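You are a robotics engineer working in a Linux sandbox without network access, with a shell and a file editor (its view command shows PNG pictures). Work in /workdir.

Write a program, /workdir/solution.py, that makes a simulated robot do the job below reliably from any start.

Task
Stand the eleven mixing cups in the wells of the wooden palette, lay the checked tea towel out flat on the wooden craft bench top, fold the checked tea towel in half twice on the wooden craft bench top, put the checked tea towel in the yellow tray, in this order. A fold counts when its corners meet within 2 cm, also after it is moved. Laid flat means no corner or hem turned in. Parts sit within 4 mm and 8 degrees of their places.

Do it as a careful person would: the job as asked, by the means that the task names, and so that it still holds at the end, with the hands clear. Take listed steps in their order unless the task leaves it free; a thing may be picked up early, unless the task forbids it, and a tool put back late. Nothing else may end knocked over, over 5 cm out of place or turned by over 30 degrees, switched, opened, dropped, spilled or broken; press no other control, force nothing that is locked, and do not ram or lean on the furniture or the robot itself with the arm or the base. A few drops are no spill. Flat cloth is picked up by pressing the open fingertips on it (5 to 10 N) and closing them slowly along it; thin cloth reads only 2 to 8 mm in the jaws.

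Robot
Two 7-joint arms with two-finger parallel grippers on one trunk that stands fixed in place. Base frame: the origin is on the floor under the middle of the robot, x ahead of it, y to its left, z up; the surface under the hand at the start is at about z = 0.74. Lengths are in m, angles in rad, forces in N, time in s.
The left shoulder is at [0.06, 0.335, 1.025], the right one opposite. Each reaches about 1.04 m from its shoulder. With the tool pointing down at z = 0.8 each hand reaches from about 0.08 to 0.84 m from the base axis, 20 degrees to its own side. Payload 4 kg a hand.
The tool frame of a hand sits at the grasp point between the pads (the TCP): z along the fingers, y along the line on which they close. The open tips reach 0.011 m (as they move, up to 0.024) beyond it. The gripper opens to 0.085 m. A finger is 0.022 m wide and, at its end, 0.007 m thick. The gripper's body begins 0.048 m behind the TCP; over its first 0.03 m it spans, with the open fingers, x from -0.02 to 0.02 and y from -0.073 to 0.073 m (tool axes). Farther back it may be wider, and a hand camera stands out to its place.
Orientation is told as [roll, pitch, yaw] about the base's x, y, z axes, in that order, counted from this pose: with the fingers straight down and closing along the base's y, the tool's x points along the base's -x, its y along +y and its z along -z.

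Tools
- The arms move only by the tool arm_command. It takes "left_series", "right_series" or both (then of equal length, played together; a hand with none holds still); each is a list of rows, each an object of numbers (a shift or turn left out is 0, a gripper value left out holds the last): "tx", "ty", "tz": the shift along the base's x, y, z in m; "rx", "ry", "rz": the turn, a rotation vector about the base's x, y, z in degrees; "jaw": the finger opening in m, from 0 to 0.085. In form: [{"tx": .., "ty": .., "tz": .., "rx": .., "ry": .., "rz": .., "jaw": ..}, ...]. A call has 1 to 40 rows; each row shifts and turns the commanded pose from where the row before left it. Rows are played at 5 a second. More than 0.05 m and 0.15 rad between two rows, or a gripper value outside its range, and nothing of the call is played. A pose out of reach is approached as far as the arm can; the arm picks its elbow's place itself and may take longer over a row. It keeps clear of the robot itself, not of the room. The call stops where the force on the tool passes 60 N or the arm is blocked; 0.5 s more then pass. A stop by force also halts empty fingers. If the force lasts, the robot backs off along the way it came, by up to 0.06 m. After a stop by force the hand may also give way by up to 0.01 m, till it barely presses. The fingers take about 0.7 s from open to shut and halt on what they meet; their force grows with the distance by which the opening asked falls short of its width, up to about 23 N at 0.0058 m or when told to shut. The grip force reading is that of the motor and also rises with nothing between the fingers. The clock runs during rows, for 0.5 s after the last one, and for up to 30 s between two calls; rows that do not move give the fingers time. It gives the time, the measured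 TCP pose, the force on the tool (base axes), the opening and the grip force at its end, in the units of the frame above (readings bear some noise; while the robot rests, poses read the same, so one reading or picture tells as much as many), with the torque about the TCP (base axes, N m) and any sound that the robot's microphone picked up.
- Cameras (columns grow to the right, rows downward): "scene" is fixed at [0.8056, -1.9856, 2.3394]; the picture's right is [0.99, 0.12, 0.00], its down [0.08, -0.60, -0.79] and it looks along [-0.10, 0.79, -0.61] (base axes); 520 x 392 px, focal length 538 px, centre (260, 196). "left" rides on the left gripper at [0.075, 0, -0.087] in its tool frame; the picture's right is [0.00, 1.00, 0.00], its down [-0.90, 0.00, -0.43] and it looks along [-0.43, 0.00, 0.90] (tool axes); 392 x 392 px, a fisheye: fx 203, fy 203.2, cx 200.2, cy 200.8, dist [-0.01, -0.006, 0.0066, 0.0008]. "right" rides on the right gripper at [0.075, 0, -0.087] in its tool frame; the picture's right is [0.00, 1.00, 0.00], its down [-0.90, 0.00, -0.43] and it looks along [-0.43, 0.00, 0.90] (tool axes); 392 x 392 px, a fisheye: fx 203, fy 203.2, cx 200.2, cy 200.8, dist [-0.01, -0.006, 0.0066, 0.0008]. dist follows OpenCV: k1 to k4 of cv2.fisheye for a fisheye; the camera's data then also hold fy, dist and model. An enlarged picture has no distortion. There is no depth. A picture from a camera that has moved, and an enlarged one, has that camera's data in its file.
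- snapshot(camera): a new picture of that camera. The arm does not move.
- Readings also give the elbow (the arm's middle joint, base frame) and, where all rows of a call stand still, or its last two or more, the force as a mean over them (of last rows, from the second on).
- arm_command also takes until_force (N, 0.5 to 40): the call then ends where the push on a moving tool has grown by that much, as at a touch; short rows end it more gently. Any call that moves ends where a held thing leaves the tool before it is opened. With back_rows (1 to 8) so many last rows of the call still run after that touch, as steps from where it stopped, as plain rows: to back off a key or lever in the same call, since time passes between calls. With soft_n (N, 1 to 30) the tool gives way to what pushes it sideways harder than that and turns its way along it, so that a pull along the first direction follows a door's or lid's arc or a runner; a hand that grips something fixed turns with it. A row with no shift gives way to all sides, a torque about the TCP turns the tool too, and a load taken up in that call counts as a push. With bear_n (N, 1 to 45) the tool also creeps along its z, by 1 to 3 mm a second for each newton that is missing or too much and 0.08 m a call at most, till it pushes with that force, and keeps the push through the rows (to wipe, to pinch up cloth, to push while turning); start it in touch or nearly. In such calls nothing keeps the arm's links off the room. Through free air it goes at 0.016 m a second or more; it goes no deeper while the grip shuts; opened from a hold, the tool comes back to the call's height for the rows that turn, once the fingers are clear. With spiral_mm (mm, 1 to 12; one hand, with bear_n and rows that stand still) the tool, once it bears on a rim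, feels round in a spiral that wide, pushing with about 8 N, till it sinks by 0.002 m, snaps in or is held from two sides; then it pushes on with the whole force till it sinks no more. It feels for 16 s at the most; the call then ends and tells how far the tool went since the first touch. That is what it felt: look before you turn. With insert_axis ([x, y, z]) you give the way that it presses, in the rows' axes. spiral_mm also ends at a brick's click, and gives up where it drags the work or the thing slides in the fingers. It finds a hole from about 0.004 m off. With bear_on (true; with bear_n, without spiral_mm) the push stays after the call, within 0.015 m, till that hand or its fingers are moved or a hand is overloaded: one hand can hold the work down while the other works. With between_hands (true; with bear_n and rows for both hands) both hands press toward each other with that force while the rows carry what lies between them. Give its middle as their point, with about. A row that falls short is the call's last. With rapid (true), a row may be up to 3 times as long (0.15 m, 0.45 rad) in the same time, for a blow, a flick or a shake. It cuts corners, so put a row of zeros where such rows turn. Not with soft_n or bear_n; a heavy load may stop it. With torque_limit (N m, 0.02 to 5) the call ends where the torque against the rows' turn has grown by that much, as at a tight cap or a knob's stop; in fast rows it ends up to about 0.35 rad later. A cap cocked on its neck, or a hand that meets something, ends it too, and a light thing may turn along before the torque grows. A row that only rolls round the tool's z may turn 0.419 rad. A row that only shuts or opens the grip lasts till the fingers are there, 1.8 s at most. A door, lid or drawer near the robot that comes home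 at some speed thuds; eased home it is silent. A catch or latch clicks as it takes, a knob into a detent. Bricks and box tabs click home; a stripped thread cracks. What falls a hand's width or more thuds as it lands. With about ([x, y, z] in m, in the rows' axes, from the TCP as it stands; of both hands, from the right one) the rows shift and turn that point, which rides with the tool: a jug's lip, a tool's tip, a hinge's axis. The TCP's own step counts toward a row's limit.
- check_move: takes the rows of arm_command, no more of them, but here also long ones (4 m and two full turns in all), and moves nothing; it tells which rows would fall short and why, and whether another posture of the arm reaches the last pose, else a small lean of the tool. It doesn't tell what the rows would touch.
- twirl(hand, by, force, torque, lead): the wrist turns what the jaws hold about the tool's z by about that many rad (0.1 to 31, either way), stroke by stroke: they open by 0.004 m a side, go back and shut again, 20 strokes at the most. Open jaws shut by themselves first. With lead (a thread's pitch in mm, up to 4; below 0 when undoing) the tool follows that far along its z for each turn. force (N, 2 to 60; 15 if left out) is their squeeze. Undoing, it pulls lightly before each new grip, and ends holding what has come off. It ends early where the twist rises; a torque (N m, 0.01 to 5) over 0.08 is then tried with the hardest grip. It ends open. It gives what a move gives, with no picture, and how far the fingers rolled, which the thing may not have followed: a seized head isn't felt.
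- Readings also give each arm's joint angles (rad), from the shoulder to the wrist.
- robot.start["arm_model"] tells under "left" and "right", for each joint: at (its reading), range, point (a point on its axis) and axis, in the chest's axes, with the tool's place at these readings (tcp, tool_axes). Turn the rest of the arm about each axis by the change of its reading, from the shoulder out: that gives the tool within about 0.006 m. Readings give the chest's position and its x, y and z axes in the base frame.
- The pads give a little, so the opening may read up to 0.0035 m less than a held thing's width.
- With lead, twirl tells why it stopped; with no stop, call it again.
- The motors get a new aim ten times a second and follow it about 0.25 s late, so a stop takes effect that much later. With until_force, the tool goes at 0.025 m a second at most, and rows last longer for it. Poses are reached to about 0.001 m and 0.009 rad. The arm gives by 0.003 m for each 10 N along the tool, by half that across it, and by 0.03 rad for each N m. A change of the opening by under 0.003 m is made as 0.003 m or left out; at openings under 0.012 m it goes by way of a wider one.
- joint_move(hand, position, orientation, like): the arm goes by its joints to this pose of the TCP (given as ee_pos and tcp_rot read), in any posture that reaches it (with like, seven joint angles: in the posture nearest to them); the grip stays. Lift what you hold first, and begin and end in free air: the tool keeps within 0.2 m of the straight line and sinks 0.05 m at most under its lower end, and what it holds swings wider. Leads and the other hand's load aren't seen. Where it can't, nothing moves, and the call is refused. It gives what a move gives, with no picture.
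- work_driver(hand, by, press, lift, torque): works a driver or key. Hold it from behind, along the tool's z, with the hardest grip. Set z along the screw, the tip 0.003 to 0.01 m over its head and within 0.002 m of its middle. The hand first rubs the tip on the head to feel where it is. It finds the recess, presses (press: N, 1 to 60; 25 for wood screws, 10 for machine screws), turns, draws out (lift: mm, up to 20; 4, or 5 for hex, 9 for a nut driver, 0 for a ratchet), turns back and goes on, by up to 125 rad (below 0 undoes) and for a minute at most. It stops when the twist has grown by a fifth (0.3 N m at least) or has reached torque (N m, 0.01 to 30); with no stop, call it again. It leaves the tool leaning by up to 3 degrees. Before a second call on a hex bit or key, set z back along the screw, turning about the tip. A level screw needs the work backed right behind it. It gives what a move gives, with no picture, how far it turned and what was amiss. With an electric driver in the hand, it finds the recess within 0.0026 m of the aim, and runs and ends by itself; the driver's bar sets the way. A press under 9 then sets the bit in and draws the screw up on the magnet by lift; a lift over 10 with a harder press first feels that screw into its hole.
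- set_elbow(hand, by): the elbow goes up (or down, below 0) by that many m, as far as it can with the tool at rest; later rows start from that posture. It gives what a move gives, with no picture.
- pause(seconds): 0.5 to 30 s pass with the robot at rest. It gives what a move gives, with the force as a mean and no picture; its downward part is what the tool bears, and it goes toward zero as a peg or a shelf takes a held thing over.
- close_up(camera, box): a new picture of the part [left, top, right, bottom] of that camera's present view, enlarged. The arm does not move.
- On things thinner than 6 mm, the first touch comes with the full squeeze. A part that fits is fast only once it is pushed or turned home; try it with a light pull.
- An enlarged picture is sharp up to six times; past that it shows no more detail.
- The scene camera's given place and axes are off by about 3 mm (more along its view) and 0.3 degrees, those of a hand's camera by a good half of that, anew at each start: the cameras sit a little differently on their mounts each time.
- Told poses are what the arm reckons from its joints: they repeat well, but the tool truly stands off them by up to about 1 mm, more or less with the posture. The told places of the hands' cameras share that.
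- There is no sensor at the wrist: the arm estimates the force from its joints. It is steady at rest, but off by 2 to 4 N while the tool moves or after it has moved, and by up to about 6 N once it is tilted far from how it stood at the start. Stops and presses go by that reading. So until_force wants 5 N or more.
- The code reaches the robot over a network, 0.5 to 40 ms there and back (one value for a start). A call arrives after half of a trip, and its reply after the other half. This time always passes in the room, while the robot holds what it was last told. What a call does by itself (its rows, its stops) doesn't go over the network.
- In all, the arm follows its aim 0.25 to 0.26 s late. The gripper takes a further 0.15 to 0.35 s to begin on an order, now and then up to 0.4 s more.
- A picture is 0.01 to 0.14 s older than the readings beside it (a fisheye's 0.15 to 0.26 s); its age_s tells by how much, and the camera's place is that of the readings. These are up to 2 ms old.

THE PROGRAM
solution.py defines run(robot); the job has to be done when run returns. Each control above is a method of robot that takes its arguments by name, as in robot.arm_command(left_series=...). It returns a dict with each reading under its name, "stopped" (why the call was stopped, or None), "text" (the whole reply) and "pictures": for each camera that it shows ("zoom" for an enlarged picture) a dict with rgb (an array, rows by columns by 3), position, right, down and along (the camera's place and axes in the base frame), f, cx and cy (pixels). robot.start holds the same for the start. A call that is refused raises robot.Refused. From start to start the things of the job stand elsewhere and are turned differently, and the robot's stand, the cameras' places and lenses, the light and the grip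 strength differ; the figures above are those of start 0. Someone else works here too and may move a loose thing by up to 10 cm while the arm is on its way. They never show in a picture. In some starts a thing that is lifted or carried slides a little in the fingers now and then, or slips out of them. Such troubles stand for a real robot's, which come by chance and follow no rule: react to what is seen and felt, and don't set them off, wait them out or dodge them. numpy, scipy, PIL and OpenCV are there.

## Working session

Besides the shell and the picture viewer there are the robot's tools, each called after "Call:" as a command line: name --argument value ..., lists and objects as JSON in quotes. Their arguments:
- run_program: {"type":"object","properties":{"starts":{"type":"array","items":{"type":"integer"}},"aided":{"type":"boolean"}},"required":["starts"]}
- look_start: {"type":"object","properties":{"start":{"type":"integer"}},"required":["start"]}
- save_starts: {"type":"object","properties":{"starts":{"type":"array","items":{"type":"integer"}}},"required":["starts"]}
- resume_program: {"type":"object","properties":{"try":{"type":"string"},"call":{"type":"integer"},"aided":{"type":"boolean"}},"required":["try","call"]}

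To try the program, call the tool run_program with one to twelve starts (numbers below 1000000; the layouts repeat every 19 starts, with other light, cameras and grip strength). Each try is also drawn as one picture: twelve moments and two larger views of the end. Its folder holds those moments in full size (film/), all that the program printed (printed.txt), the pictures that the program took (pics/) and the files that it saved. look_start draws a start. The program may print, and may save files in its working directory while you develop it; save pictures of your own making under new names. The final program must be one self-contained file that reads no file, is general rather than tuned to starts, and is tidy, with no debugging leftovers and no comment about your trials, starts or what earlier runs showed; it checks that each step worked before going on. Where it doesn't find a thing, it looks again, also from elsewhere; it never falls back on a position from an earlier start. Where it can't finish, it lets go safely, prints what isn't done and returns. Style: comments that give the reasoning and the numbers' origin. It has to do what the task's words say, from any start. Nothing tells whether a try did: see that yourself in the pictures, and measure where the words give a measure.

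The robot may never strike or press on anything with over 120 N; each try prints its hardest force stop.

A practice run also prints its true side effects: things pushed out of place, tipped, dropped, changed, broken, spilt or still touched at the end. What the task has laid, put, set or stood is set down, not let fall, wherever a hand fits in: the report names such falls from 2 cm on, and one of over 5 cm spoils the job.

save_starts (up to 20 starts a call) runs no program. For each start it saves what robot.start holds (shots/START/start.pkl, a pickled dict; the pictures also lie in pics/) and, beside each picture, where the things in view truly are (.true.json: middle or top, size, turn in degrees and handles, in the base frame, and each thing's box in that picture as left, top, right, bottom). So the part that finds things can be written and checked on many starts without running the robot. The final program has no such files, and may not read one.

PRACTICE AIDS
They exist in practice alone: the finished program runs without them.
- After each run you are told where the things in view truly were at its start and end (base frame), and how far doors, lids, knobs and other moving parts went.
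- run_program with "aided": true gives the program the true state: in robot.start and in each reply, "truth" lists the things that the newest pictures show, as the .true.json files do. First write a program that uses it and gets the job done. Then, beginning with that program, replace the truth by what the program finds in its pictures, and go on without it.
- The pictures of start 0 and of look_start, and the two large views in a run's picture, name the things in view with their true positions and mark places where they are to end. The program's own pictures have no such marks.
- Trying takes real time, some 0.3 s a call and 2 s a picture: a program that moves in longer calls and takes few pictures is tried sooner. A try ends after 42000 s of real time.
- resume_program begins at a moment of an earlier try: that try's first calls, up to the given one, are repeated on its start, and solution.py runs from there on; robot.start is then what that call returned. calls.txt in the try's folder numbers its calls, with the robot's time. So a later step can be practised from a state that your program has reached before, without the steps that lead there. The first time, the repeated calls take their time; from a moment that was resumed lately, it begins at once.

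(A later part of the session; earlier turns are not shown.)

```bash
cd /workdir && cat src_bak9/p7_towel_hands.py
```

```text
# ----------------------------------------------------------------------------------------
# Handling the towel
# ----------------------------------------------------------------------------------------

PINCH_FORCE = 9       # the upper end of the 5 to 10 N that flat cloth wants
PLEAT_OPENING = 0.04  # a narrower pinch raises too little cloth, a wider one bunches it
CORNER_INSET = 0.035  # a corner pinched within 2.5 cm of its point may stay creased for good
LEAST_SPAN = 0.21     # at 0.185 m the two cameras touch
LEAST_CLEARANCE = 0.015
HEM_FLAP = 0.052      # from the hem to the inner finger; the outer one is just on the cloth


@dataclass
class Lane:
    """The free strip of bench between the board and the tray."""
    edge_x: float
    right_y: float
    tray: Rectangle

    @property
    def left_y(self):
        return self.tray.corners[:, 1].min()

    @property
    def middle(self):
        return np.array([self.place(TOWEL_LENGTH)[0], (self.right_y + self.left_y) / 2])

    def place(self, depth):
        """Where the flat towel's centre belongs if it measures `depth` along x: clear of the
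        bench's edge and the robot, within reach of upright hands, and next to the board."""
        spare = (TOWEL_LENGTH - depth) / 4
        return np.array([max(self.edge_x + 0.025, 0.36) + spare + depth / 2,
                         self.right_y + 0.04 + TOWEL_LENGTH / 2])

    def has_room(self, point):
        """Whether a finger can come down here, on the bench or in the tray."""
        in_lane = self.right_y + 0.01 < point[1] < self.left_y + 0.1 and point[0] > self.edge_x + 0.008
        from_tray = self.tray.outside(point)
        return from_tray < -0.018 or (in_lane and from_tray > 0.015)


@dataclass
class Grip:
    """Where a hand pinches up a pleat."""
    hand: str
    point: np.ndarray
    along: np.ndarray   # the pleat's direction; the cloth hangs straight if it faces the other hand
    inward: np.ndarray  # from the hem into the cloth; zero where there is no hem to go by
    opening: float
    flap: float = 0.0   # the cloth between the hem and the inner finger
    heading: float = None  # if the hand is to keep it; else it turns to face the other hand
    lean: int = 0       # towards the heading, as far as the reach allows
    top: float = 0.0    # how high the cloth may be piled there
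    travel: tuple = (0.0, 0.0)  # how far it is to slide, for which it needs reach too

    @classmethod
    def on_hem(cls, hand, hem_point, along, cloth_point, opening, flap):
        """One finger behind the other as seen from the hem."""
        inward = np.sign(cross(along, cloth_point - hem_point)) * direction(bearing(along) + 90)
        return cls(hand, hem_point + (flap - opening / 2) * inward, along, inward, opening, flap)

    @classmethod
    def on_tip(cls, hand, tip, inward, depth=0.055, opening=0.055):
        """Crosswise, this far in from a tip. Wide open, it takes hold of any number of layers."""
        return cls(hand, tip.point + depth * inward, inward, np.zeros(2), opening, top=0.1 * depth)

    @classmethod
    def on_corner(cls, hand, corner, inset):
        if not corner.real:
            return cls.on_tip(hand, corner, corner.inward, 0.05)
        along, across = corner.hems
        return cls.on_hem(hand, corner.point + inset * along, along, corner.point + across,
                          PLEAT_OPENING, HEM_FLAP)

    def fingers(self):
        """Where the two open tips come down."""
        out = (self.opening + FINGER_THICKNESS) / 2 * direction(bearing(self.along) + 90)
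        return self.point + [out, -out]

    def headings(self):
        """The heading for pinching, and the one that turns the pleat to the other hand. The
        camera goes on the inner side unless the wrist's range of 175 degrees forbids it."""
        if self.heading is not None:
            return self.heading, self.heading
        for flip in (0, 180):
            facing = (flip - 90) * SIDE[self.hand]
            heading = wrap(bearing(self.along) + flip, facing)
            if abs(heading - azimuth(self.hand, self.point)) < 155:
                break
        return heading, facing

    def pose(self, height):
        """With the open tips this high over the bench. Both tips must press alike, so the hand
        may lean only about the line on which they close."""
        heading = self.headings()[0]
        for lean in sorted(range(-30, 35, 5), key=lambda lean: abs(lean - self.lean)):
            z = BENCH_Z + height + FINGER_WIDTH / 2 * abs(direction(lean)[1])
            pose = tool_pose(at_height(self.point, z), heading, lean, offset=(0, 0, tip_length(self.opening)))
            if in_reach(self.hand, pose) and in_reach(self.hand, shifted(pose, *self.travel)):
                return pose
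        raise Trouble(f"the {self.hand} hand cannot pinch at {np.round(self.point, 2)}")


class Ridge:
    """A pleat right across the towel, which both hands move as one piece and lay along a way."""

    def __init__(self, grips, way):
        self.grips, self.way = grips, way
        self.middle = (grips[0].point + grips[1].point) / 2
        # It turns square to the way; in doubt so that the left hand comes to the left.
        angle = wrap(bearing(grips[0].point - grips[1].point), 90)
        self.turn = wrap(bearing(way) + 90, 90 + 0.7 * (angle - 90), 180) - angle

    def pose(self, grip, middle, height, tilt=0.0, turned=1.0):
        """At a station: the middle between the fingertips, their height, how far the crest is
        tilted forwards, and how much of the turn is made."""
        turn = Rotation.from_euler("z", turned * self.turn, degrees=True)
        roll = Rotation.from_rotvec(tilt * np.cross(UP, at_height(self.way, 0)), degrees=True)
        axes = (roll * turn).as_matrix() @ tool_axes(tool_pose(np.zeros(3), grip.heading, grip.lean))
        corner = FINGER_WIDTH / 2 * abs(axes[2, 0])
        tip = at_height(middle, BENCH_Z + height + corner) + turn.apply(at_height(grip.point - self.middle, 0))
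        return pose_of(tip - axes @ SHUT_TIP, axes, grip.heading + turned * self.turn)

    def paths(self, stations):
        return {grip.hand: [self.pose(grip, *station) for station in stations] for grip in self.grips}

    def can_follow(self, stations):
        """The last joint ends at 175 degrees, and it must spin where the wrist is nearly straight."""
        for station in stations:
            poses = {grip.hand: self.pose(grip, *station) for grip in self.grips}
            bends, twists = np.transpose([wrist_angles(hand, pose) for hand, pose in poses.items()])
            if bends.min() < 10 or np.abs(twists).max() > 155 or clearance(poses) < LEAST_CLEARANCE \
                    or not all(in_reach(hand, pose) for hand, pose in poses.items()):
                return False
        return True


class ClothHands:
    """What the hands can do with the towel."""

    def __init__(self, eyes, lane):
        self.eyes, self.arms, self.lane = eyes, eyes.arms, lane
        self.held = {}
        self.track = lane.middle[1]  # the y between the hands while they hold the towel spread
        self.drawn = None  # the way in which it was drawn out, if one hand put it down last

    def rest(self, hand):
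        self.arms.move({hand: resting_pose(hand, -90 * SIDE[hand])}, rapid=True)

    def look(self, spot=None, height=0.43, z=CLOTH_Z):
        """A sharp top view of the whole towel, which is searched for if it is not at the spot.
        The right camera is the calibrated one, but only the left one gets over the tray."""
        lane = self.lane
        search = [lane.middle, lane.tray.centre, lane.middle - [0, 0.3], lane.middle + [0.2, 0]]
        spot = search.pop(0) if spot is None else spot
        for centred in (False, True):
            view = None
            while view is None:
                hand = "left" if spot[1] > lane.left_y - 0.05 else "right"
                hand = OTHER[hand] if hand in self.held else hand
                poses = {hand: viewing_pose(hand, spot, height, -90 * SIDE[hand])}
                if not self.held:
                    poses[OTHER[hand]] = resting_pose(OTHER[hand], 90 * SIDE[hand])
                self.arms.move(poses, jaw=JAW_MAX, rapid=True)
                pictures = [self.eyes.snapshot(hand)]
                try:
                    view = TowelView(pictures, (lane.edge_x - 0.02, spot[1] - 0.4),
                                     (1.0, spot[1] + 0.4), lane.edge_x)
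                except OutOfSight:
                    if self.held or not search:
                        raise
                    spot = search.pop(0)
            low, high = view.edge.min(axis=0) - 0.025, view.edge.max(axis=0) + 0.025
            if self.held or centred or not view.cut_off.any():
                break
            spot = (low + high + view.edge[view.cut_off].mean(axis=0)) / 3
        pictures += self.eyes.tiles(hand, low, high, z)
        view = TowelView(pictures, low, high, lane.edge_x, z)
        dev_towel(view, pictures, lane)  # DEV
        return view

    def can_pinch(self, grips, onward=None):
        """Whether the hands can take these grips, and go on along paths."""
        try:
            paths = {grip.hand: [grip.pose(0.09), grip.pose(0.0)] for grip in grips}
        except Trouble:
            return False
        poses = {hand: self.arms.aim[hand] for hand in self.held}
        poses.update({hand: path[-1] for hand, path in paths.items()})
        if len(poses) == 2 and clearance(poses) < LEAST_CLEARANCE:
            return False
        for hand, path in (onward or {}).items():
            paths[hand] += path
        fingers = np.vstack([grip.fingers() for grip in grips])
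        return all(map(self.lane.has_room, fingers)) and self.arms.can_move(paths)

    def approach(self, grips):
        self.arms.move({grip.hand: grip.pose(0.09) for grip in grips}, rapid=True,
                       jaw={grip.hand: grip.opening for grip in grips})
        self.arms.move({grip.hand: [grip.pose(grip.top + height) for height in (0.025, 0.012, 0.005)]
                        for grip in grips})

    def slide(self, grips, *shifts):
        """Press the open tips on the cloth and slide it: it clings to them better than to the
        bench. Each of the shifts holds one vector for each grip, counted from its start."""
        self.approach(grips)
        hands = [grip.hand for grip in grips]
        self.arms.set_jaws(hands, *[grips[0].opening] * 3, bear_n=6)
        self.arms.move({hand: [shifted(self.arms.aim[hand], *shift) for shift in path]
                        for hand, *path in zip(hands, *shifts)}, step=0.015, bear_n=6)
        log('slid', [self.arms.force(h) for h in hands])  # DEV
        self.arms.shift(hands, z=0.08)

    def press_tip(self, corner):
        """Stroke the shut fingers outwards over a corner whose tip stands up, and press it down."""
        hand = "left" if corner.point[1] > self.lane.middle[1] else "right"
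        grip = Grip(hand, corner.point + 0.032 * corner.inward, direction(bearing(corner.inward) + 90),
                    np.zeros(2), 0.0, travel=-0.024 * corner.inward)
        log('== press', corner.point)  # DEV
        self.rest(OTHER[hand])
        if self.can_pinch([grip]):
            self.approach([grip])
            self.arms.shift([hand], *grip.travel, step=0.006)
            self.arms.set_jaws([hand], 0, 0, 0, bear_n=6)
            log('pressed', self.arms.force(hand), self.tip(hand))  # DEV
            self.arms.shift([hand], z=0.08)

    def pinch(self, grips):
        """Press the open tips on the cloth and shut them slowly. At a hem the hand moves inward
        as they shut, so that the inner finger stands still and pins the towel where it lies."""
        arms = self.arms
        self.approach(grips)
        steps = round(max(grip.opening for grip in grips) / 0.005)
        pressing = 6 + round(max(grip.top for grip in grips) / 0.003)  # it creeps 3 mm a row
        series = {}
        for grip in grips:
            widths = np.linspace(grip.opening, 0, steps + 1)[1:]
            # A row without any shift would wait a second for the fingers.
            shift = at_height(grip.inward * grip.opening / 2 / steps, -0.0001)
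            closing = [dict(zip(ROW_KEYS, shift.tolist()), jaw=width) for width in widths.tolist()]
            series[f"{grip.hand}_series"] = [{"jaw": grip.opening}] * pressing + closing + [{"jaw": 0}] * 3
        stopped = arms.call("arm_command", **series, bear_n=PINCH_FORCE)["stopped"]
        for grip in grips:
            arms.resync(grip.hand)
            self.held[grip.hand] = grip
        log('pinched', [(g.hand, g.point, arms.opening(g.hand), arms.force(g.hand), arms.aim[g.hand][2]) for g in grips])  # DEV
        if stopped:
            self.let_go(grip.hand for grip in grips)
            raise Slipped(stopped)
        self.check_hold(0.0013)
        arms.shift([grip.hand for grip in grips], z=0.02, step=0.011)
        log('  lifted', [arms.opening(g.hand) for g in grips])  # DEV
        self.check_hold(0.0013)
        self.drawn = np.zeros(2)

    def check_hold(self, least=0.0005):
        """A full pleat keeps the jaws 1.5 mm or more apart; empty, they read 0."""
        for hand in self.held:
            if self.arms.opening(hand) < least:
                raise Slipped(f"the {hand} hand holds no cloth")

    def let_go(self, hands):
        hands = list(hands)
        self.arms.set_jaws(hands, 0.055)
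        for hand in hands:
            self.held.pop(hand, None)
        self.arms.shift(hands, z=0.08, step=0.025)

    def holding_pose(self, hand, xy, height):
        return reaching_pose(hand, at_height(xy, BENCH_Z + height), self.held[hand].headings()[1], SHUT_TIP)

    def side_by_side(self, span, *stations):
        """Paths of both hands, a span apart, through stations given as (x, height)."""
        return {hand: [self.holding_pose(hand, (x, self.track + SIDE[hand] * span / 2), height)
                       for x, height in stations] for hand in HANDS}

    def plan_ridge(self, ends, opening, way, stations):
        """How to hold a ridge at its two ends: with the hands as upright as they can be if they
        are to take it through the stations without touching each other."""
        for leans in sorted(itertools.product(range(0, 40, 10), repeat=2), key=np.linalg.norm):
            for order, flips in itertools.product((1, -1), itertools.product((1, -1), repeat=2)):
                grips = []
                for hand, point, lean, flip in zip(HANDS, ends[::order], leans, flips):
                    along = flip * unit(np.mean(ends, axis=0) - point)
                    heading = wrap(bearing(along), azimuth(hand, point))
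                    grips.append(Grip(hand, point, along, np.zeros(2), opening, heading=heading, lean=flip * lean))
                ridge = Ridge(grips, way)
                if ridge.can_follow([(ridge.middle, 0, 0, 0), *stations]) \
                        and self.can_pinch(grips, ridge.paths(stations)):
                    log('  ridge', [(g.hand, g.point, round(g.heading), g.lean) for g in grips])  # DEV
                    return ridge
        raise Trouble("the two hands find no room on the towel")

    def clamp(self, ridge, stations):
        """Take a fold by its faces. The stations lead from above it down to the bench in front
        of it, on till it lies between the fingers, and on while they shut."""
        arms, opening = self.arms, ridge.grips[0].opening
        arms.move(ridge.paths(stations[:1]), jaw=opening, rapid=True)
        arms.move(ridge.paths(stations[1:-2]), step=0.008)
        hand_shot(arms, 'left', 'in', (110, 150, 290, 330)); log_towel('in')  # DEV
        for station, width in zip(stations[-2:], (0.6 * opening, 0.2 * opening)):
            arms.move(ridge.paths([station]), jaw=width)
        arms.set_jaws(HANDS, 0, 0)
        self.held = {grip.hand: grip for grip in ridge.grips}
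        hand_shot(arms, 'left', 'shut', (110, 150, 290, 330)); log('clamped', [(arms.opening(h), arms.force(h)) for h in HANDS]); log_towel('shut')  # DEV
        self.check_hold(0.0013)

    def carry(self, ridge, stations):
        self.arms.move(ridge.paths(stations), step=0.02)
        log('  tips', [self.tip(h) for h in self.held], [self.arms.opening(h) for h in self.held]); log_towel('carried')  # DEV
        self.check_hold()

    def leave(self, ridge):
        """Open the jaws a little and draw them off forwards, so that the ridge tips over that way."""
        self.arms.set_jaws(HANDS, 0.03)
        self.held.clear()
        self.arms.move({hand: [shifted(self.arms.aim[hand], *ahead * ridge.way, up)
                               for ahead, up in ((0.04, 0.025), (0.06, 0.09))] for hand in HANDS}, step=0.015)

    def tip(self, hand):
        pose = self.arms.pose(hand)
        return pose[:3] + tool_axes(pose) @ SHUT_TIP

    def span(self):
        return np.linalg.norm(self.tip("left") - self.tip("right"))

    def diagonal(self, hand):
        """The far and the near end of a hand's longest way across the lane."""
        side, y = SIDE[hand], self.lane.middle[1]
        return np.array([[0.74, y - 0.13 * side], [max(self.lane.edge_x + 0.03, 0.33), y + 0.22 * side]])

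    def trail(self, hand):
        """Let the towel hang from one hand, so that a corner is lowest, and draw it across the
        lane on a shallow slope: friction rolls that corner out flat. Returns the way drawn."""
        start, end = self.diagonal(hand)
        clear = TOWEL_DIAGONAL + 0.01
        self.arms.move({hand: [self.holding_pose(hand, self.lane.middle, 0.3),
                               self.holding_pose(hand, start, clear)]})
        log_towel('hang')  # DEV
        self.arms.move({hand: [self.holding_pose(hand, start, clear - 0.06),
                               self.holding_pose(hand, (start + end) / 2, 0.28),
                               self.holding_pose(hand, end, 0.13)]}, step=0.035)
        self.check_hold()
        return start, end

    def put_down(self, hand):
        """Draw the towel out on the bench at its full length, and let go."""
        far, near = self.diagonal(hand)
        self.arms.move({hand: [self.holding_pose(hand, near, 0.34),
                               self.holding_pose(hand, far + 0.1 * (near - far), 0.03)]})
        self.let_go([hand])
        self.drawn = unit(far - near)

    def hang(self, way, span):
        """Lift the towel clear with both hands, at the place from which it will be laid. The
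        hands swing into line about their middle, so that they keep their distance."""
        middle = self.lane.middle[0]
        top = (middle - 0.24 if way > 0 else middle + 0.27, TOWEL_LENGTH)
        paths = self.side_by_side(span, (middle, 0.25), top)
        halfway = {hand: (self.arms.aim[hand] + paths[hand][0]) / 2 for hand in HANDS}
        apart = (halfway["left"] - halfway["right"])[:3]
        for hand in HANDS:
            paths[hand].insert(0, shifted(halfway[hand], *SIDE[hand] * (span * unit(apart) - apart) / 2))
        self.arms.move(paths)
        self.check_hold()

    def stretch(self, way):
        """Hang the towel and draw it taut; returns a span at which it is just slack again."""
        self.hang(way, max(self.span() - 0.015, LEAST_SPAN))
        more = (TOWEL_DIAGONAL - self.span()) / 2
        self.arms.move({hand: self.holding_pose(hand, self.tip(hand)[:2] + [0, SIDE[hand] * more], TOWEL_LENGTH)
                        for hand in HANDS}, step=0.005, until_force=6)
        log('  stretched', self.span(), self.arms.force('left'), self.arms.force('right')); log_towel()  # DEV
        self.check_hold()
        return max(self.span() - 0.012, LEAST_SPAN)

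    def draw_over_edge(self, span, depth):
        """Let the lower hem hang 4 cm below the bench top and draw it up over the near edge,
        which catches and opens a tip that is tucked under too tightly to roll out."""
        edge, low = self.lane.edge_x, depth - HEM_FLAP - 0.045
        out = (edge - 0.028, low + 0.07)
        drawing = self.side_by_side(span, out, (out[0], low), (edge + 0.035, low), (edge + 0.15, low + 0.01))
        if self.arms.can_move(drawing):
            log('== edge')  # DEV
            self.arms.move(self.side_by_side(span, out), step=0.02)
            self.check_hold()
            self.arms.move(drawing, step=0.01)

    def lay(self, way, span, depth, end):
        """Lay down the towel, which hangs `depth` low, while the hands move to x = `end`: away
        from the robot (way 1) or towards it (way -1)."""
        start, _, z = self.tip("left")
        if all(grip.flap for grip in self.held.values()):  # going back a little spreads the flap
            last = [(end + way * 0.02, 0.028), (end + way * 0.01, 0.012), (end - way * 0.008, 0.004)]
        else:  # a corner may dangle under a hand, and is not to be creased
            last = [(end - way * 0.03, 0.03), (end, 0.018)]
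        self.arms.move(self.side_by_side(span, (start, min(depth - 0.02, z - BENCH_Z)), *last), step=0.03)
        log_towel('laid')  # DEV
        self.check_hold()
        self.let_go(HANDS)
```

```bash
cd /workdir && cat src_bak9/p8_towel_job.py src_bak9/p9_run.py
```

```text
# ----------------------------------------------------------------------------------------
# Spreading and folding
# ----------------------------------------------------------------------------------------

SMOOTHING = 0.07  # rolls out a hem that is tucked under by half of that
FOLD_DRAG = 0.10  # how much further the hands go than the hanging halves are long
PACKET_SIZE = (TOWEL_LENGTH / 2, TOWEL_WIDTH / 2)
FLAT_MISFIT = 0.18  # at a corner; one with its very tip turned in has 0.28 or more
TIME_LIMIT = 2400   # s; the job takes about 850 s, and folding afresh 350 s more


def lies_flat(view, misfit):
    """Whether all of the towel shows, each corner has its pattern and each hem its full length."""
    if not view.is_open:
        return False
    points = np.array([corner.point for corner in view.outer_corners])
    sides = np.sort(np.linalg.norm(np.roll(points, -1, axis=0) - points, axis=1))
    short = np.max(np.repeat([TOWEL_WIDTH, TOWEL_LENGTH], 2) - sides)
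    log('sides', view.share, sides, [round(corner.misfit, 2) for corner in view.outer_corners])  # DEV
    return short < misfit / 20 and max(corner.misfit for corner in view.outer_corners) < misfit


def first_in_reach(hands, options):
    """The first set of grips that the hands can take."""
    return next(filter(hands.can_pinch, options), None)


def hem_grips(hem):
    """The ways to take a hem's ends with the arms uncrossed. For a hem that runs away from the
    robot, the arm on its side of the lane has the most room at the near end."""
    chord, middle = hem.ends[0].point - hem.ends[1].point, hem.ends[0].point + hem.ends[1].point
    order = 1 if chord[1] - 0.3 * np.sign(middle[1]) * chord[0] > 0 else -1
    # A short stretch ends before the corner, so that its second end needs no inset.
    insets = CORNER_INSET, np.clip(hem.length - CORNER_INSET - LEAST_SPAN, 0, CORNER_INSET)
    for step in (order, -order):
        grips = [Grip.on_corner(*hold) for hold in zip(HANDS, hem.ends[::step], insets[::step])]
        apart = grips[0].point - grips[1].point
        if apart[1] > -0.3 * hem.length and np.linalg.norm(apart) > LEAST_SPAN - 0.005:
            yield grips


def way_to_lay(grips):
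    """The way that leaves the same side of the towel up, so that the held hem falls forward."""
    left, right = grips
    return 1 if cross(left.point - right.point, left.inward + right.inward) > 0 else -1


def lay_by_hem(hands, hem, grips, over_edge=False):
    """Hung by one hem, the towel falls open, and it is then drawn on to the bench. All of it
    comes to lie flat but for the hem in the hands."""
    left, right = grips
    way = 1 if over_edge else way_to_lay(grips)
    span = max(np.linalg.norm(left.point - right.point) - 0.004, LEAST_SPAN)
    # Where the hands hold only a part of the hem, the rest needs room beyond its second end.
    rest_side = np.sign((hem.ends[1].point - hem.ends[0].point) @ (left.point - right.point))
    hands.track = hands.lane.place(TOWEL_WIDTH)[1] - rest_side * hem.flat * (TOWEL_LENGTH - hem.length) / 3
    log('== by hem', round(span,3), way, [(g.opening, g.flap) for g in grips])  # DEV
    hands.pinch(grips)
    if left.flap and right.flap:
        hands.hang(way, span)
    else:  # a crumpled end may hide any length of hem
        span = hands.stretch(way)
    depth = TOWEL_WIDTH if span > TOWEL_WIDTH - 0.02 else TOWEL_LENGTH
    if over_edge:
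        hands.draw_over_edge(span, depth)
    beyond = depth / 2 + SMOOTHING - max(left.flap, right.flap)
    hands.lay(way, span, depth, hands.lane.place(depth)[0] + way * beyond)


def lay_afresh(hands, view, misses, mendings):
    """Lay the towel by its best hem within reach, or after a miss by the next best; returns
    whether there is one. If it lay flat but for a corner, it goes over the bench's edge. A
    picture does not tell to which side a tip is turned in, so the sides take turns."""
    options = [(hem, grips) for hem in view.hems[misses % 3:] for grips in hem_grips(hem)]
    if view.is_open:
        options.sort(key=lambda option: (not view.is_whole(option[0]),
                                         way_to_lay(option[1]) != (-1) ** mendings))
    for hem, grips in options:
        if hands.can_pinch(grips):
            lay_by_hem(hands, hem, grips, view.is_open and view.is_whole(hem))
            return True
    return False


def smooth(hands, view, flat):
    """Slide a nearly flat towel by the hem that lies best, so that the opposite one trails and
    rolls out; unlike a pinch, this leaves no crease. Returns whether it could be done."""
    if view.share < 0.62:
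        return False
    for hem in view.hems:
        if not hem.flat or abs(hem.ends[0].hems[0][1]) < 0.9:
            continue
        breadth, depth = (TOWEL_LENGTH, TOWEL_WIDTH)[::1 if hem.length > 6.2 * CHECK else -1]
        along, across = hem.ends[0].hems
        square = np.array([[0, np.sign(along[1])], [np.sign(across[0]), 0]])
        goal = hands.lane.place(depth) - np.array([breadth, depth]) / 2 @ square
        if hem.length < breadth - 0.01:  # it must be laid again, which is easiest where it is
            goal[1] = hem.ends[0].point[1]
        pull = (hem.ends[0].point - goal) @ square[1]
        if flat and pull < 0:
            continue
        if not flat:
            goal -= max(SMOOTHING - 0.01 - pull, 0) * square[1]
        along = unit(hem.ends[1].point - hem.ends[0].point)
        turn = np.transpose([along, unit(across - across @ along * along)]) @ square
        grips = first_in_reach(hands, (
            [replace(grip, travel=goal + (grip.point - hem.ends[0].point) @ turn - grip.point)
             for grip in grips] for grips in hem_grips(hem)))
        if grips and goal[0] > hands.lane.edge_x:
            log('== smooth', round(hem.length/CHECK,1), goal - hem.ends[0].point)  # DEV
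            shifts = np.array([grip.travel for grip in grips])
            hands.slide(grips, shifts / 2 - 0.025 * square[0], shifts)
            return True
    return False


def take_heap(hands, view, misses):
    """By the tip that most likely is a corner, or after a miss by the next best."""
    def merit(tip):
        jut = tip.point - view.centre
        trailed = 0 if untouched else -jut @ hands.drawn
        return 0.3 * tip.real - 0.15 * tip.misfit + np.linalg.norm(jut) + trailed

    log('== unravel', misses)  # DEV
    # The heap as it was found hides its corners up to 6 cm in from its tips. A narrow pinch
    # takes only the top layer, so that the rest can fall open, but it may miss.
    untouched = hands.drawn is None
    opening = PLEAT_OPENING + 0.015 * (misses % 2)
    if not untouched and not misses: opening = dev_choice('tipw')  # DEV
    options = [[Grip.on_tip(hand, tip, unit(view.centre - tip.point), 0.09 if untouched else 0.05, opening)]
               for tip in sorted(view.corners, key=merit, reverse=True)
               for hand in (HANDS if tip.point[1] > view.centre[1] else HANDS[::-1])]
    grips = first_in_reach(hands, options[misses % 6 // 2 * 2:] + options)
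    if not grips:
        raise Trouble("no tip of the towel is within reach")
    hands.rest(OTHER[grips[0].hand])
    hands.pinch(grips)


def unravel(hands):
    """Make the towel in one hand show a hem. Its lowest point is a corner, and stretched
    between the hand and that corner it drops two more corners, with their hems. If it hangs
    too short for two hands, it is put down, to be taken by that corner next."""
    (first,) = hands.held
    start, end = hands.trail(first)
    try:
        tips = hands.look((start + end) / 2, 0.33).corners
    except OutOfSight:
        tips = []
    tips.sort(key=lambda tip: tip.point @ unit(end - start) - 0.05 * tip.real)
    options = [Grip.on_tip(OTHER[first], tip, tip.inward, 0.055 - 0.01 * tip.real) for tip in tips[:2]]
    grips = first_in_reach(hands, ([grip] for grip in options if np.linalg.norm(
        at_height(grip.point, BENCH_Z) - hands.tip(first)) > LEAST_SPAN))
    if grips:
        hands.pinch(grips)
        hands.track = hands.lane.middle[1]
        hands.lay(1, hands.stretch(1), TOWEL_WIDTH, hands.lane.middle[0] + 0.13)
    else:
        log('== short', len(tips))  # DEV
        hands.rest(OTHER[first])
        hands.put_down(first)


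def recover(hands):
    """After a failed step, free the hands. Returns whether the towel had to be put down."""
    for hand in sorted(hands.held, key=hands.arms.opening):
        if hands.arms.opening(hand) < 0.0005 or len(hands.held) == 2 or hands.tip(hand)[2] < BENCH_Z + 0.05:
            hands.let_go([hand])
    hanging = list(hands.held)
    for hand in hanging:
        hands.rest(OTHER[hand])
        hands.put_down(hand)
    for hand in filter(hands.arms.is_flipped, HANDS):
        log('FLIPPED', hand)  # DEV
        hands.arms.go_home(hand)
    return bool(hanging)


def spread(hands):
    """Get the towel flat and into its place, and return the view of it."""
    misses = slides = mendings = 0
    pressed = False
    while hands.arms.time < TIME_LIMIT and misses < 12:
        try:
            if recover(hands):
                misses = 0
            view = hands.look()
            raised = [corner for corner in view.corners
                      if corner.real and view.shortfall(corner.point) > 0.0045]
            if view.is_open and raised and not pressed:
                pressed = True
                for corner in raised:
                    hands.press_tip(corner)
                continue
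            # The very tip of a corner may keep a crease that no laying takes out.
            flat = lies_flat(view, FLAT_MISFIT + np.interp(mendings, [0, 5, 8], [0, 0.07, 0.2]))
            if flat:
                depth = sum(view.box.size) - view.box.leftward[1]
                if np.linalg.norm(view.centre - hands.lane.place(depth)) < 0.03 or slides > 2:
                    return view
            else: dev_budget()  # DEV
            slides += 1
            if (flat or slides <= 1 + view.is_open) and smooth(hands, view, flat):
                continue
            slides, pressed = 0, False
            if not lay_afresh(hands, view, misses, mendings):
                take_heap(hands, view, misses)
                unravel(hands)
            misses, mendings = 0, mendings + view.is_open
        except Trouble as trouble:
            report(trouble)
            misses += 1
    raise Trouble("the towel does not lie flat")


def fold(hands, ends, opening, half, end, way, tilt):
    """Lift the towel by its centre line, so that its halves hang against each other, and lay
    them down together, with the hands going along a way to `end`. No hem is touched, and the
    pinched ridge becomes the fold. Returns where the towel then lies, and how far it was turned."""
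    line, hanging = np.mean(ends, axis=0), half - 0.4 * opening
    start = end - (hanging + FOLD_DRAG) * way
    lifting = [(line + (0.15 + 0.85 * share) * (start - line), hanging + 0.035, share * tilt, share)
               for share in np.linspace(0, 1, 5)]
    # The way sets out shallow, so that the hems are brushed backwards as they touch and do not buckle.
    laying = [(point, height, tilt) for point, height in (
        (start + 0.02 * way, hanging + 0.006), (start + 0.08 * way, hanging - 0.025),
        (end - 0.05 * way, 0.03), (end - 0.03 * way, 0.018), (end, 0.018))]
    ridge = hands.plan_ridge(ends, opening, way, lifting + laying)
    hands.pinch(ridge.grips)
    for h in HANDS * (half < 0.16): hand_shot(hands.arms, h, 'pleat', (120, 130, 280, 290))  # DEV
    hands.carry(ridge, lifting)
    scene_shot(hands.arms, at_height(start, BENCH_Z + half / 2), 0.18); hand_shot(hands.arms, 'right', 'held', (70, 60, 330, 320))  # DEV
    hands.carry(ridge, laying)
    hand_shot(hands.arms, 'right', 'laid', (70, 60, 330, 320))  # DEV
    hands.leave(ridge)
    return end - (hanging - half / 2) * way, ridge.turn


def fold_once(hands, sheet):
    """Across its length, so that the strip is wide enough for two hands again. It comes to lie
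    from left to right, close before the robot, where both arms reach all of it."""
    lane = hands.lane
    ends = np.array([sheet.find((TOWEL_LENGTH / 2, across)) for across in (0.04, TOWEL_WIDTH - 0.04)])
    end = np.array([max(lane.edge_x + 0.02, 0.35) + TOWEL_LENGTH / 2 - 0.012,
                    max(lane.right_y + 0.035 + TOWEL_WIDTH / 2, -0.04)])
    log('== fold 1', round(sheet.view.box.angle), (1000 * (ends - sheet.view.box.centre) @ sheet.axes[0]).round())  # DEV
    middle, turn = fold(hands, ends, PLEAT_OPENING, TOWEL_LENGTH / 2, end, direction(0), 20)
    # The half that hung behind lies on top. Counted from its other end, a hem's pattern is reversed.
    senses = [np.sign(direction(bearing(axis) + turn).sum()) for axis in sheet.axes]
    strip = replace(sheet, stripes=sheet.stripes * senses, size=sheet.size / (2, 1))
    return strip.seen_in(hands.look(middle, 0.35, CLOTH_Z + LAYER))


def fold_again(hands, strip):
    """Towards the tray. It takes a wide pinch to get hold of the lower layer too."""
    ends = np.array([strip.find((along, TOWEL_WIDTH / 2)) for along in (0.03, TOWEL_LENGTH / 2 - 0.035)])
    end = np.array([ends[:, 0].mean(), max(hands.lane.right_y + 0.235, -0.08)])
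    log('== fold 2', (1000 * (ends - strip.view.box.centre) @ strip.axes.T).round().tolist())  # DEV
    middle, _ = fold(hands, ends, 0.072, TOWEL_WIDTH / 2, end, direction(90), 25)
    packet = replace(strip, size=strip.size / (1, 2))
    return packet.seen_in(hands.look(middle, 0.3, CLOTH_Z + 3 * LAYER))


def put_in_tray(hands, view):
    """Take the folded towel by its last fold and draw it low over the rim of the tray, which
    stands next to it: if it hung, its inner layers could slide out. That fold is a loop 2 cm
    high, and tilted fingers get under it and over it, where a pinch would shift the layers."""
    way, extent = view.box.leftward
    edge, tilt, opening = view.box.centre + extent / 2 * way, 35, 0.03
    log('== carry')  # DEV
    cosine, sine = direction(tilt)

    def wedge(depth, width, height=0.0):
        """The station with the upper fingertips this far in from the edge, the lower ones on the bench."""
        return edge - (depth - width / 2 * cosine) * way, height + (FINGER_THICKNESS + width / 2) * sine, tilt

    depth = dev_choice('depth3')
    taking = [wedge(0.012, opening, 0.06), wedge(0.012, opening),
              *(wedge(depth, share * opening) for share in (1.0, 0.65, 0.3))]
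    end = hands.lane.tray.centre + (PACKET_SIZE[1] / 2 - 0.02) * way
    # Upright hands slacken the upper layers, which then ride on the lowest one.
    drawing = [(taking[-1][0], 0.016, 0), (edge, 0.05, 0), (end - 0.08 * way, 0.05, -5),
               (end - 0.02 * way, 0.03, -15), (end, 0.019, -15)]
    ends = edge + (PACKET_SIZE[0] / 2 - 0.033) * np.outer([1, -1], direction(bearing(way) - 90))
    ridge = hands.plan_ridge(ends, opening, way, taking + drawing)
    hands.clamp(ridge, taking)
    hands.carry(ridge, drawing[:3]); hand_shot(hands.arms, 'left', 'over', (70, 100, 330, 360)); drawing = drawing[3:]  # DEV
    hands.carry(ridge, drawing)
    hands.leave(ridge)
# ----------------------------------------------------------------------------------------
# The job
# ----------------------------------------------------------------------------------------

STEPS = STAND, SPREAD, FOLD, PUT_AWAY = ("stand the cups in the wells", "lay the towel out flat",
                                         "fold the towel twice", "put the towel in the tray")
LANE_WIDTH = TOWEL_LENGTH + 0.12  # at first there may be as little as 0.26 m
CORNER_GAP = 0.0175  # the 2 cm allowed, less the error of measuring it


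class TowelJob:
    """The tray is slid aside to make room for the flat towel, and put back afterwards."""

    def __init__(self, eyes, board, edge_x, done):
        self.eyes, self.done = eyes, done
        eyes.arms.move({"right": resting_pose("right", 90)}, rapid=True)
        tray, _ = find_tray(eyes)
        self.lane = Lane(edge_x, board.corners[:, 1].max(), tray)
        self.hands = ClothHands(eyes, self.lane)
        self.tray_home = tray
        spare = max(self.lane.right_y + LANE_WIDTH + TRAY_SIZE[1] / 2 - tray.centre[1], 0)
        self.tray_aside = Rectangle(tray.centre + [0, spare], 0.0, TRAY_SIZE)

    def may_start_afresh(self):
        return self.eyes.arms.time < TIME_LIMIT - 500

    def move_tray(self, goal):
        recover(self.hands)
        self.hands.rest("right")
        tray, _ = find_tray(self.eyes, self.lane.tray.centre)
        self.lane.tray = slide_tray(self.eyes, tray, goal)

    def check_folds(self, packet):
        """A fold that is amiss cannot be mended. Only if there is no time to spread the towel
        afresh is it put away as it is."""
        self.done.discard(FOLD)
        log('RESULT est', round(1000 * packet.corner_gap(), 1))  # DEV
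        if packet.fills_its_size() and packet.corner_gap() < CORNER_GAP:
            self.done.add(FOLD)
        elif self.may_start_afresh():
            raise Trouble("the corners of the folded towel do not meet")

    def check_in_tray(self, packet):
        tray = self.lane.tray
        packet = packet.seen_in(self.hands.look(tray.centre, 0.3, TRAY_FLOOR_Z + 4 * LAYER))
        log('in tray by', tray.outside(packet.view.edge).max())  # DEV
        self.check_folds(packet)
        if tray.outside(packet.view.edge).max() > 0:
            raise Trouble("the towel is not all in the tray")

    def put_away(self, packet):
        view = packet.view
        beside = [view.box.centre[0], view.edge[:, 1].max() + 0.09 + TRAY_SIZE[1] / 2]
        self.move_tray(Rectangle(np.array(beside), 0.0, TRAY_SIZE))
        for _ in range(3):
            view = self.hands.look(view.centre, 0.3, CLOTH_Z + 3 * LAYER)
            self.check_folds(packet.seen_in(view))
            try:
                put_in_tray(self.hands, view)
                break
            except Slipped as trouble:
                report(trouble)
                recover(self.hands)
        self.check_in_tray(packet)
        self.move_tray(self.tray_home)
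        self.check_in_tray(packet)
        self.done.add(PUT_AWAY)

    def attempt(self):
        self.done -= {SPREAD, FOLD}
        self.move_tray(self.tray_aside)
        view = spread(self.hands)
        log('FLAT')  # DEV
        if lies_flat(view, FLAT_MISFIT + 0.07):
            self.done.add(SPREAD)
        strip = fold_once(self.hands, TopLayer.of_flat(view))
        if not strip.fills_its_size():
            raise Trouble("the corners of the first fold do not meet")
        packet = fold_again(self.hands, strip)
        self.check_folds(packet)
        self.put_away(packet)

    def do(self):
        for _ in range(10):
            try:
                self.attempt()
                return
            except Trouble as trouble:
                if not self.may_start_afresh():
                    print(f"Leaving the towel, because {trouble}.")
                    break
                report(trouble)
        self.done.discard(FOLD)
        self.move_tray(self.tray_home)


def withdraw(arms):
    """Set down whatever a hand may still hold, let go and clear the bench."""
    for hand in HANDS:
        try:
            if arms.opening(hand) > 0.0005 and arms.readings[f"{hand}_gripper_force"] > 5:
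                height = arms.aim[hand][2] - BENCH_Z - tip_length(0.0)
                arms.shift([hand], z=0.01 - height, until_force=8)
                arms.set_jaws([hand], arms.opening(hand) + 0.012)
            arms.shift([hand], z=max(BENCH_Z + 0.2 - arms.aim[hand][2], 0.0))
        except Trouble as trouble:
            print(f"The {hand} hand stays where it is, because {trouble}.")


def run(robot):
    eyes = Eyes(Arms(robot))
    done = set()
    try:
        for hand in reversed(HANDS):
            eyes.arms.go_home(hand)
            eyes.balance(hand)
        eyes.arms.move({"left": resting_pose("left")}, rapid=True)
        cups = CupJob(eyes)
        cups.do()
        dev_cups_result(eyes, cups)  # DEV
        done.add(STAND)
        towel = TowelJob(eyes, cups.board, cups.edge_x, done)
        DEV['towel'] = towel  # DEV
        towel.do()
        towel.hands.rest("left")
        done.discard(STAND)
        cups.do()  # the swinging towel may have brushed one
        dev_cups_result(eyes, cups)  # DEV
        done.add(STAND)
    except Trouble as trouble:
        print(f"Stopping, because {trouble}.")
        log('STOP', trouble)  # DEV
        withdraw(eyes.arms)
    for step in STEPS:
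        print(f"{'Done' if step in done else 'NOT done'}: {step}.")
```

```bash
cd /workdir && cat src_bak9/p6_towel_seen.py; diff src_bak9/p6_towel_seen.py src/p6_towel_seen.py
```

```text
# ----------------------------------------------------------------------------------------
# Seeing the towel
#
# It measures 8 x 6 checks. A pink stripe runs along two sides of every check, and stripes
# are red where they cross. So one corner has a stripe along both its hems, the opposite
# one along neither, and the other two along one hem each.
# ----------------------------------------------------------------------------------------

CHECK, STRIPE = 0.0488, 0.0145
TOWEL_LENGTH, TOWEL_WIDTH = 8 * CHECK, 6 * CHECK
TOWEL_DIAGONAL = np.hypot(TOWEL_LENGTH, TOWEL_WIDTH)
LAYER = 0.002
CLOTH_Z = BENCH_Z + LAYER
# The pattern's misfit is 0.06 to 0.13 at a flat corner and up to 0.2 at a wavy one. Where a
# fold only looks like a corner, it is 0.22 or more.
REAL_MISFIT = 0.21


def stripe_at(distance):
    """1 on a stripe and 0 off it, at this distance from a striped hem; blurred like a picture."""
    off_middle = np.abs(wrap(distance - STRIPE / 2, period=CHECK))
    return np.clip(0.5 + (STRIPE / 2 - off_middle) / 0.004, 0.0, 1.0)


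@dataclass
class Corner:
    """A point that juts out of the towel's outline."""
    point: np.ndarray
    hems: np.ndarray  # unit vectors along its two sides
    stripes: tuple    # for each, 1 if it sets out across a stripe, and -1 if across white
    misfit: float     # how unlike a real, flat corner it looks

    @property
    def real(self):
        return self.misfit < REAL_MISFIT

    @property
    def inward(self):
        return unit(self.hems.sum(axis=0))

    def facing(self, point):
        """The same corner, with that hem first which leads towards a point."""
        order = 1 if (self.hems[0] - self.hems[1]) @ (point - self.point) > 0 else -1
        return Corner(self.point, self.hems[::order], self.stripes[::order], self.misfit)


@dataclass
class Hem:
    """A stretch of hem by which the towel can be lifted."""
    ends: tuple  # as corners that face each other; the first one is real
    length: float

    @property
    def flat(self):
        return self.ends[1].real


class TowelView(TopView):
    """A top view with the towel picked out."""

    def __init__(self, pictures, low, high, edge_x, z=CLOTH_Z):
        super().__init__(pictures, low, high, z, 0.001)
        usable = self.seen & (self.xy[..., 0] > edge_x)
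        usable &= self.brightness > np.median(self.brightness[usable]) - 0.95  # no grippers
        # Wood is no more red than yellow; the squares are by 0.8, or by 0.5 when blurred.
        squares = opened(usable & (self.redness - self.yellowness > 0.35), 2)
        if self.area(squares) < STRIPE ** 2:
            raise OutOfSight("the towel is not in sight")
        # The cloth next to the red squares shows what its colours are in this light.
        beside = usable & (cv2.dilate(squares.astype(np.uint8), disc(12)) > 0)
        beside &= ~squares
        cloth_level = np.percentile(self.yellowness[beside], 35)
        paleness = np.clip((cloth_level + 0.16 - self.yellowness) / 0.12, 0.0, 1.0)
        pale = usable & (paleness > 0.5)
        pale &= self.redness > np.percentile(self.redness[beside & pale], 15) - 0.17  # not green
        pale = opened(pale | squares, 2)
        self.cloth = ndimage.binary_fill_holes(largest_part(closed(pale, 2), squares))
        self.bare = usable & (paleness < 0.5)
        self.cover = cv2.GaussianBlur(np.float32(~self.bare | self.cloth), (0, 0), 1.5)
        # 0 for white, 1 for pink and 2 for red: the number of stripes at each place.
        white = np.percentile(self.redness[self.cloth], 25)
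        self.stripes = np.interp(self.redness - white, [0.0, 0.165, 0.8], [0, 1, 2])
        self.edge = self.outline(self.cloth)
        self.centre = self.xy[self.cloth].mean(axis=0)
        self.cut_off = self.sample(ndimage.distance_transform_edt(self.seen), self.edge) < 6

    @cached_property
    def corners(self):
        """The sharp points of the outline, those most like a real corner first."""
        edge = ndimage.gaussian_filter1d(self.edge, 2.0, axis=0, mode="wrap")
        ahead, behind = np.roll(edge, -18, axis=0) - edge, np.roll(edge, 18, axis=0) - edge
        angles = np.degrees(np.arctan2(cross(ahead.T, behind.T), (ahead * behind).sum(axis=1)))
        angles %= 360
        sharpest = angles == ndimage.minimum_filter1d(angles, 25, mode="wrap")
        sharpest &= ~self.cut_off
        found = [self.match_corner(edge[i], bearing(ahead[i]), bearing(ahead[i]) + angles[i])
                 for i in np.flatnonzero(sharpest & (angles < max(135, angles.min() + 15)))]
        if not found:
            raise OutOfSight("no tip of the towel shows")
        return sorted(found, key=lambda corner: corner.misfit)

    def shortfall(self, point):
        """How near the outline comes to a point."""
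        return np.linalg.norm(self.edge - point, axis=1).min()

    def match_pattern(self, guess, u, v, depth, phase=0.0):
        """Fit a patch of the pattern, and any bare bench beside it, near a guess. Its points
        lie u and v along the guess's hems, and `depth` inside the cloth's edge."""
        on_cloth, by_hem = depth > 0.002, (depth < 0.01) & (u + v < 0.045) & (depth.min() < 0)
        cover = np.clip(0.5 + depth[by_hem] / 0.004, 0.0, 1.0)
        pattern = stripe_at(guess.stripes[0] * (u + phase)) + stripe_at(guess.stripes[1] * v)

        def placed(fit):
            hems = direction([bearing(hem) for hem in guess.hems] + fit[2:4]).T
            return guess.point + fit[:2], hems

        def misfits(fit):
            point, hems = placed(fit)
            xy = point + (np.stack([u, v], axis=1) * (1 + fit[4:])) @ hems
            return np.concatenate([
                (self.sample(self.stripes, xy) - pattern)[on_cloth] / np.sqrt(on_cloth.sum()),
                (self.sample(self.cover, xy[by_hem]) - cover) / np.sqrt(2 * by_hem.sum() + 1),
                # Cloth shears and wrinkles a little, but hardly stretches.
                [0.4 * hems[0] @ hems[1], *fit[4:]]])

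        best = least_squares(misfits, np.zeros(6), x_scale=[0.002, 0.002, 4, 4, 0.05, 0.05],
                             max_nfev=20, ftol=1e-3)
        return Corner(*placed(best.x), guess.stripes, float(np.linalg.norm(best.fun)))

    def match_corner(self, point, first, second):
        """The kind of corner that best fits a point of the outline whose sides run at these
        bearings."""
        u, v = np.mgrid[-0.009:0.075:0.003, -0.009:0.075:0.003]
        u, v = u[u + v < 0.105], v[u + v < 0.105]
        square = direction((first + second) / 2 + np.array([-45, 45])).T
        corner = min((self.match_pattern(Corner(point, square, stripes, 0), u, v, np.minimum(u, v))
                      for stripes in itertools.product((1, -1), repeat=2)),
                     key=lambda match: match.misfit)
        # The pattern fits a corner whose very tip is turned in, but the outline stops short.
        corner.misfit += 15 * max(self.shortfall(corner.point) - 0.005, 0)
        if not corner.real:
            corner.point, corner.hems = point, direction([first, second]).T
        return corner

    def follow_hem(self, corner):
        """Follow a real corner's first hem, half a check at a time, as far as the pattern fits,
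        and yield the stretches that end beside the bare bench. If nothing lies across the hem,
        the one to the crumpled tip at its other end comes last."""
        u, v = (grid.ravel() for grid in np.mgrid[-0.058:-0.003:0.003, 0.003:0.058:0.003])
        length, stride = 1.5 * CHECK, CHECK / 2
        end = replace(corner, point=corner.point + length * corner.hems[0])
        while length < TOWEL_LENGTH - stride / 2:
            guess = replace(end, point=end.point + stride * end.hems[0])
            match = self.match_pattern(guess, u, v, v, length + stride)
            if match.misfit > 0.3 or np.linalg.norm(match.point - guess.point) > 0.008:
                break
            end, length = match, length + stride
            beside, within = [[-0.005, -0.01], [-0.03, -0.01]], [[-0.006, 0.006]]
            if end.real and self.is_bare(end.point + beside @ end.hems) \
                    and not self.is_bare(end.point + within @ end.hems):
                yield Hem((corner, replace(end, hems=end.hems * [[-1], [1]])), length)
        for tip in self.corners:
            chord = tip.point - corner.point
            distance = np.linalg.norm(chord)
            if not tip.real and length < distance < TOWEL_LENGTH + 0.02 \
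                    and chord @ corner.hems[0] > distance * np.cos(np.radians(14)):
                beside = np.linspace(corner.point, tip.point, 10) - 0.02 * corner.hems[1]
                if length > 0.6 * distance or self.is_bare(beside):
                    yield Hem((corner, tip), distance)

    @cached_property
    def box(self):
        return Rectangle.around(self.edge)

    @cached_property
    def outer_corners(self):
        """The corners nearest to those of the box: near right, far right, far left, near left."""
        points = sorted(self.box.corners, key=lambda point: bearing(point - self.box.centre))
        return [min(self.corners, key=lambda corner, point=point: np.linalg.norm(corner.point - point))
                for point in points]

    @property
    def share(self):
        """How much of the towel's area it covers."""
        return self.area(self.cloth) / (TOWEL_LENGTH * TOWEL_WIDTH)

    @property
    def is_open(self):
        """Whether no more than a small corner can be turned in."""
        return bool(self.share > 0.97)

    def is_bare(self, points):
        return self.sample(self.cover, points).mean() < 0.25

    def is_whole(self, hem):
        end = hem.ends[1]
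        return hem.flat and self.is_bare(end.point + [[-0.01, 0.01], [-0.01, 0.03]] @ end.hems)

    @cached_property
    def hems(self):
        """The best first: a whole hem, else the longest; a crumpled end counts against it."""
        def merit(hem):
            quality = 1 + 2 * self.is_whole(hem) - sum(end.misfit for end in hem.ends)
            return hem.length + CHECK * hem.flat * quality

        found = [hem for corner in self.corners if corner.real for along in corner.hems
                 for hem in self.follow_hem(corner.facing(corner.point + along))]
        return sorted(found, key=merit, reverse=True)


@dataclass
class TopLayer:
    """The uppermost layer of the flat or folded towel. A place on it is counted from one of its
    corners, along the long hem and along the short one."""
    view: TowelView
    axes: np.ndarray
    stripes: np.ndarray  # as those of a corner
    size: np.ndarray

    @classmethod
    def of_flat(cls, view):
        corner = min(view.outer_corners, key=lambda corner: corner.misfit)
        axes = view.box.axes * np.sign(view.box.axes @ (view.centre - corner.point))[:, None]
        stripes = corner.facing(corner.point + axes[0]).stripes
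        return cls(view, axes, np.array(stripes), np.array([TOWEL_LENGTH, TOWEL_WIDTH]))

    def seen_in(self, view):
        """The same layer in a new view, with its corner at the near right."""
        left = view.box.leftward[0]
        return replace(self, view=view, axes=np.array([direction(bearing(left) - 90), left]))

    def find(self, place):
        """Where a place lies, by the phase of the stripes in the check around it. The outline
        alone would be misled by wrinkles, and by lower layers that stick out."""
        view = self.view
        guess = view.centre + (place - self.size / 2) @ self.axes
        local = (view.xy[view.cloth] - guess) @ self.axes.T
        weights = view.stripes[view.cloth] * (np.abs(local).max(axis=1) < CHECK / 2)
        wave = weights @ np.exp(2j * np.pi * (local + place - self.stripes * STRIPE / 2) / CHECK)
        return guess + np.angle(wave) / (2 * np.pi) * CHECK @ self.axes

    def outline(self):
        """That of all layers, as places on this one."""
        places = np.array(list(itertools.product(
            *(np.linspace(0.04, side - 0.04, round(side / CHECK)) for side in self.size))))
        points = at_height([self.find(place) for place in places], 1)
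        return at_height(self.view.edge, 1) @ np.linalg.lstsq(points, places, rcond=None)[0]

    def corner_gap(self):
        """How far apart the four corners of the twice folded towel lie. A longer layer shows in
        the outline. The lowest one may be shorter and hidden, but its corner is the mirror
        image of the top one in the second fold."""
        u, v = self.outline().T
        # A corner ends 1 to 2 mm short of where its hems would meet.
        top, longest = 0.0015 + np.array([(0, 0), (u[v < 0.04].min(), v[u < 0.04].min())])
        on_fold = (v > 0.75 * self.size[1]) & (u > 0.015) & (u < 0.15)
        slope, width = np.polyfit(u[on_fold], v[on_fold], 1)
        mirrored = -slope * TOWEL_WIDTH, 2 * width - TOWEL_WIDTH + 0.01  # the loop takes up 1 cm
        lowest = np.clip(mirrored, longest, (max(u.max() - self.size[0], longest[0]), np.inf))
        log('  layers', (np.array([top, longest, lowest]) * 1000).round().tolist())  # DEV
        return max(np.linalg.norm(a - b) for a, b in itertools.combinations((top, longest, lowest), 2))

    def fills_its_size(self):
        """Layers that miss each other by 2 cm make the towel 1 cm larger if they lie in line,
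        and widen the box around it if they lie askew."""
        view = self.view
        sides = np.sqrt(12 * np.linalg.eigvalsh(np.cov(view.xy[view.cloth].T)))  # of a rectangle
        body, box = sides - sorted(self.size), np.sort(view.box.size) - sorted(self.size)
        dev_gap(view, body, box)  # DEV
        return np.abs(body).max() < 0.009 and box.max() < 0.017
181a182,187
>     def corner_facing(self, *ways):
>         """Where the outermost hems that face two ways would meet."""
>         local = self.edge @ np.transpose(ways)
>         near = np.linalg.norm(local - local[local.sum(axis=1).argmax()], axis=1) < 0.04
>         return np.percentile(local[near], 80, axis=0) @ np.array(ways)
> 
```

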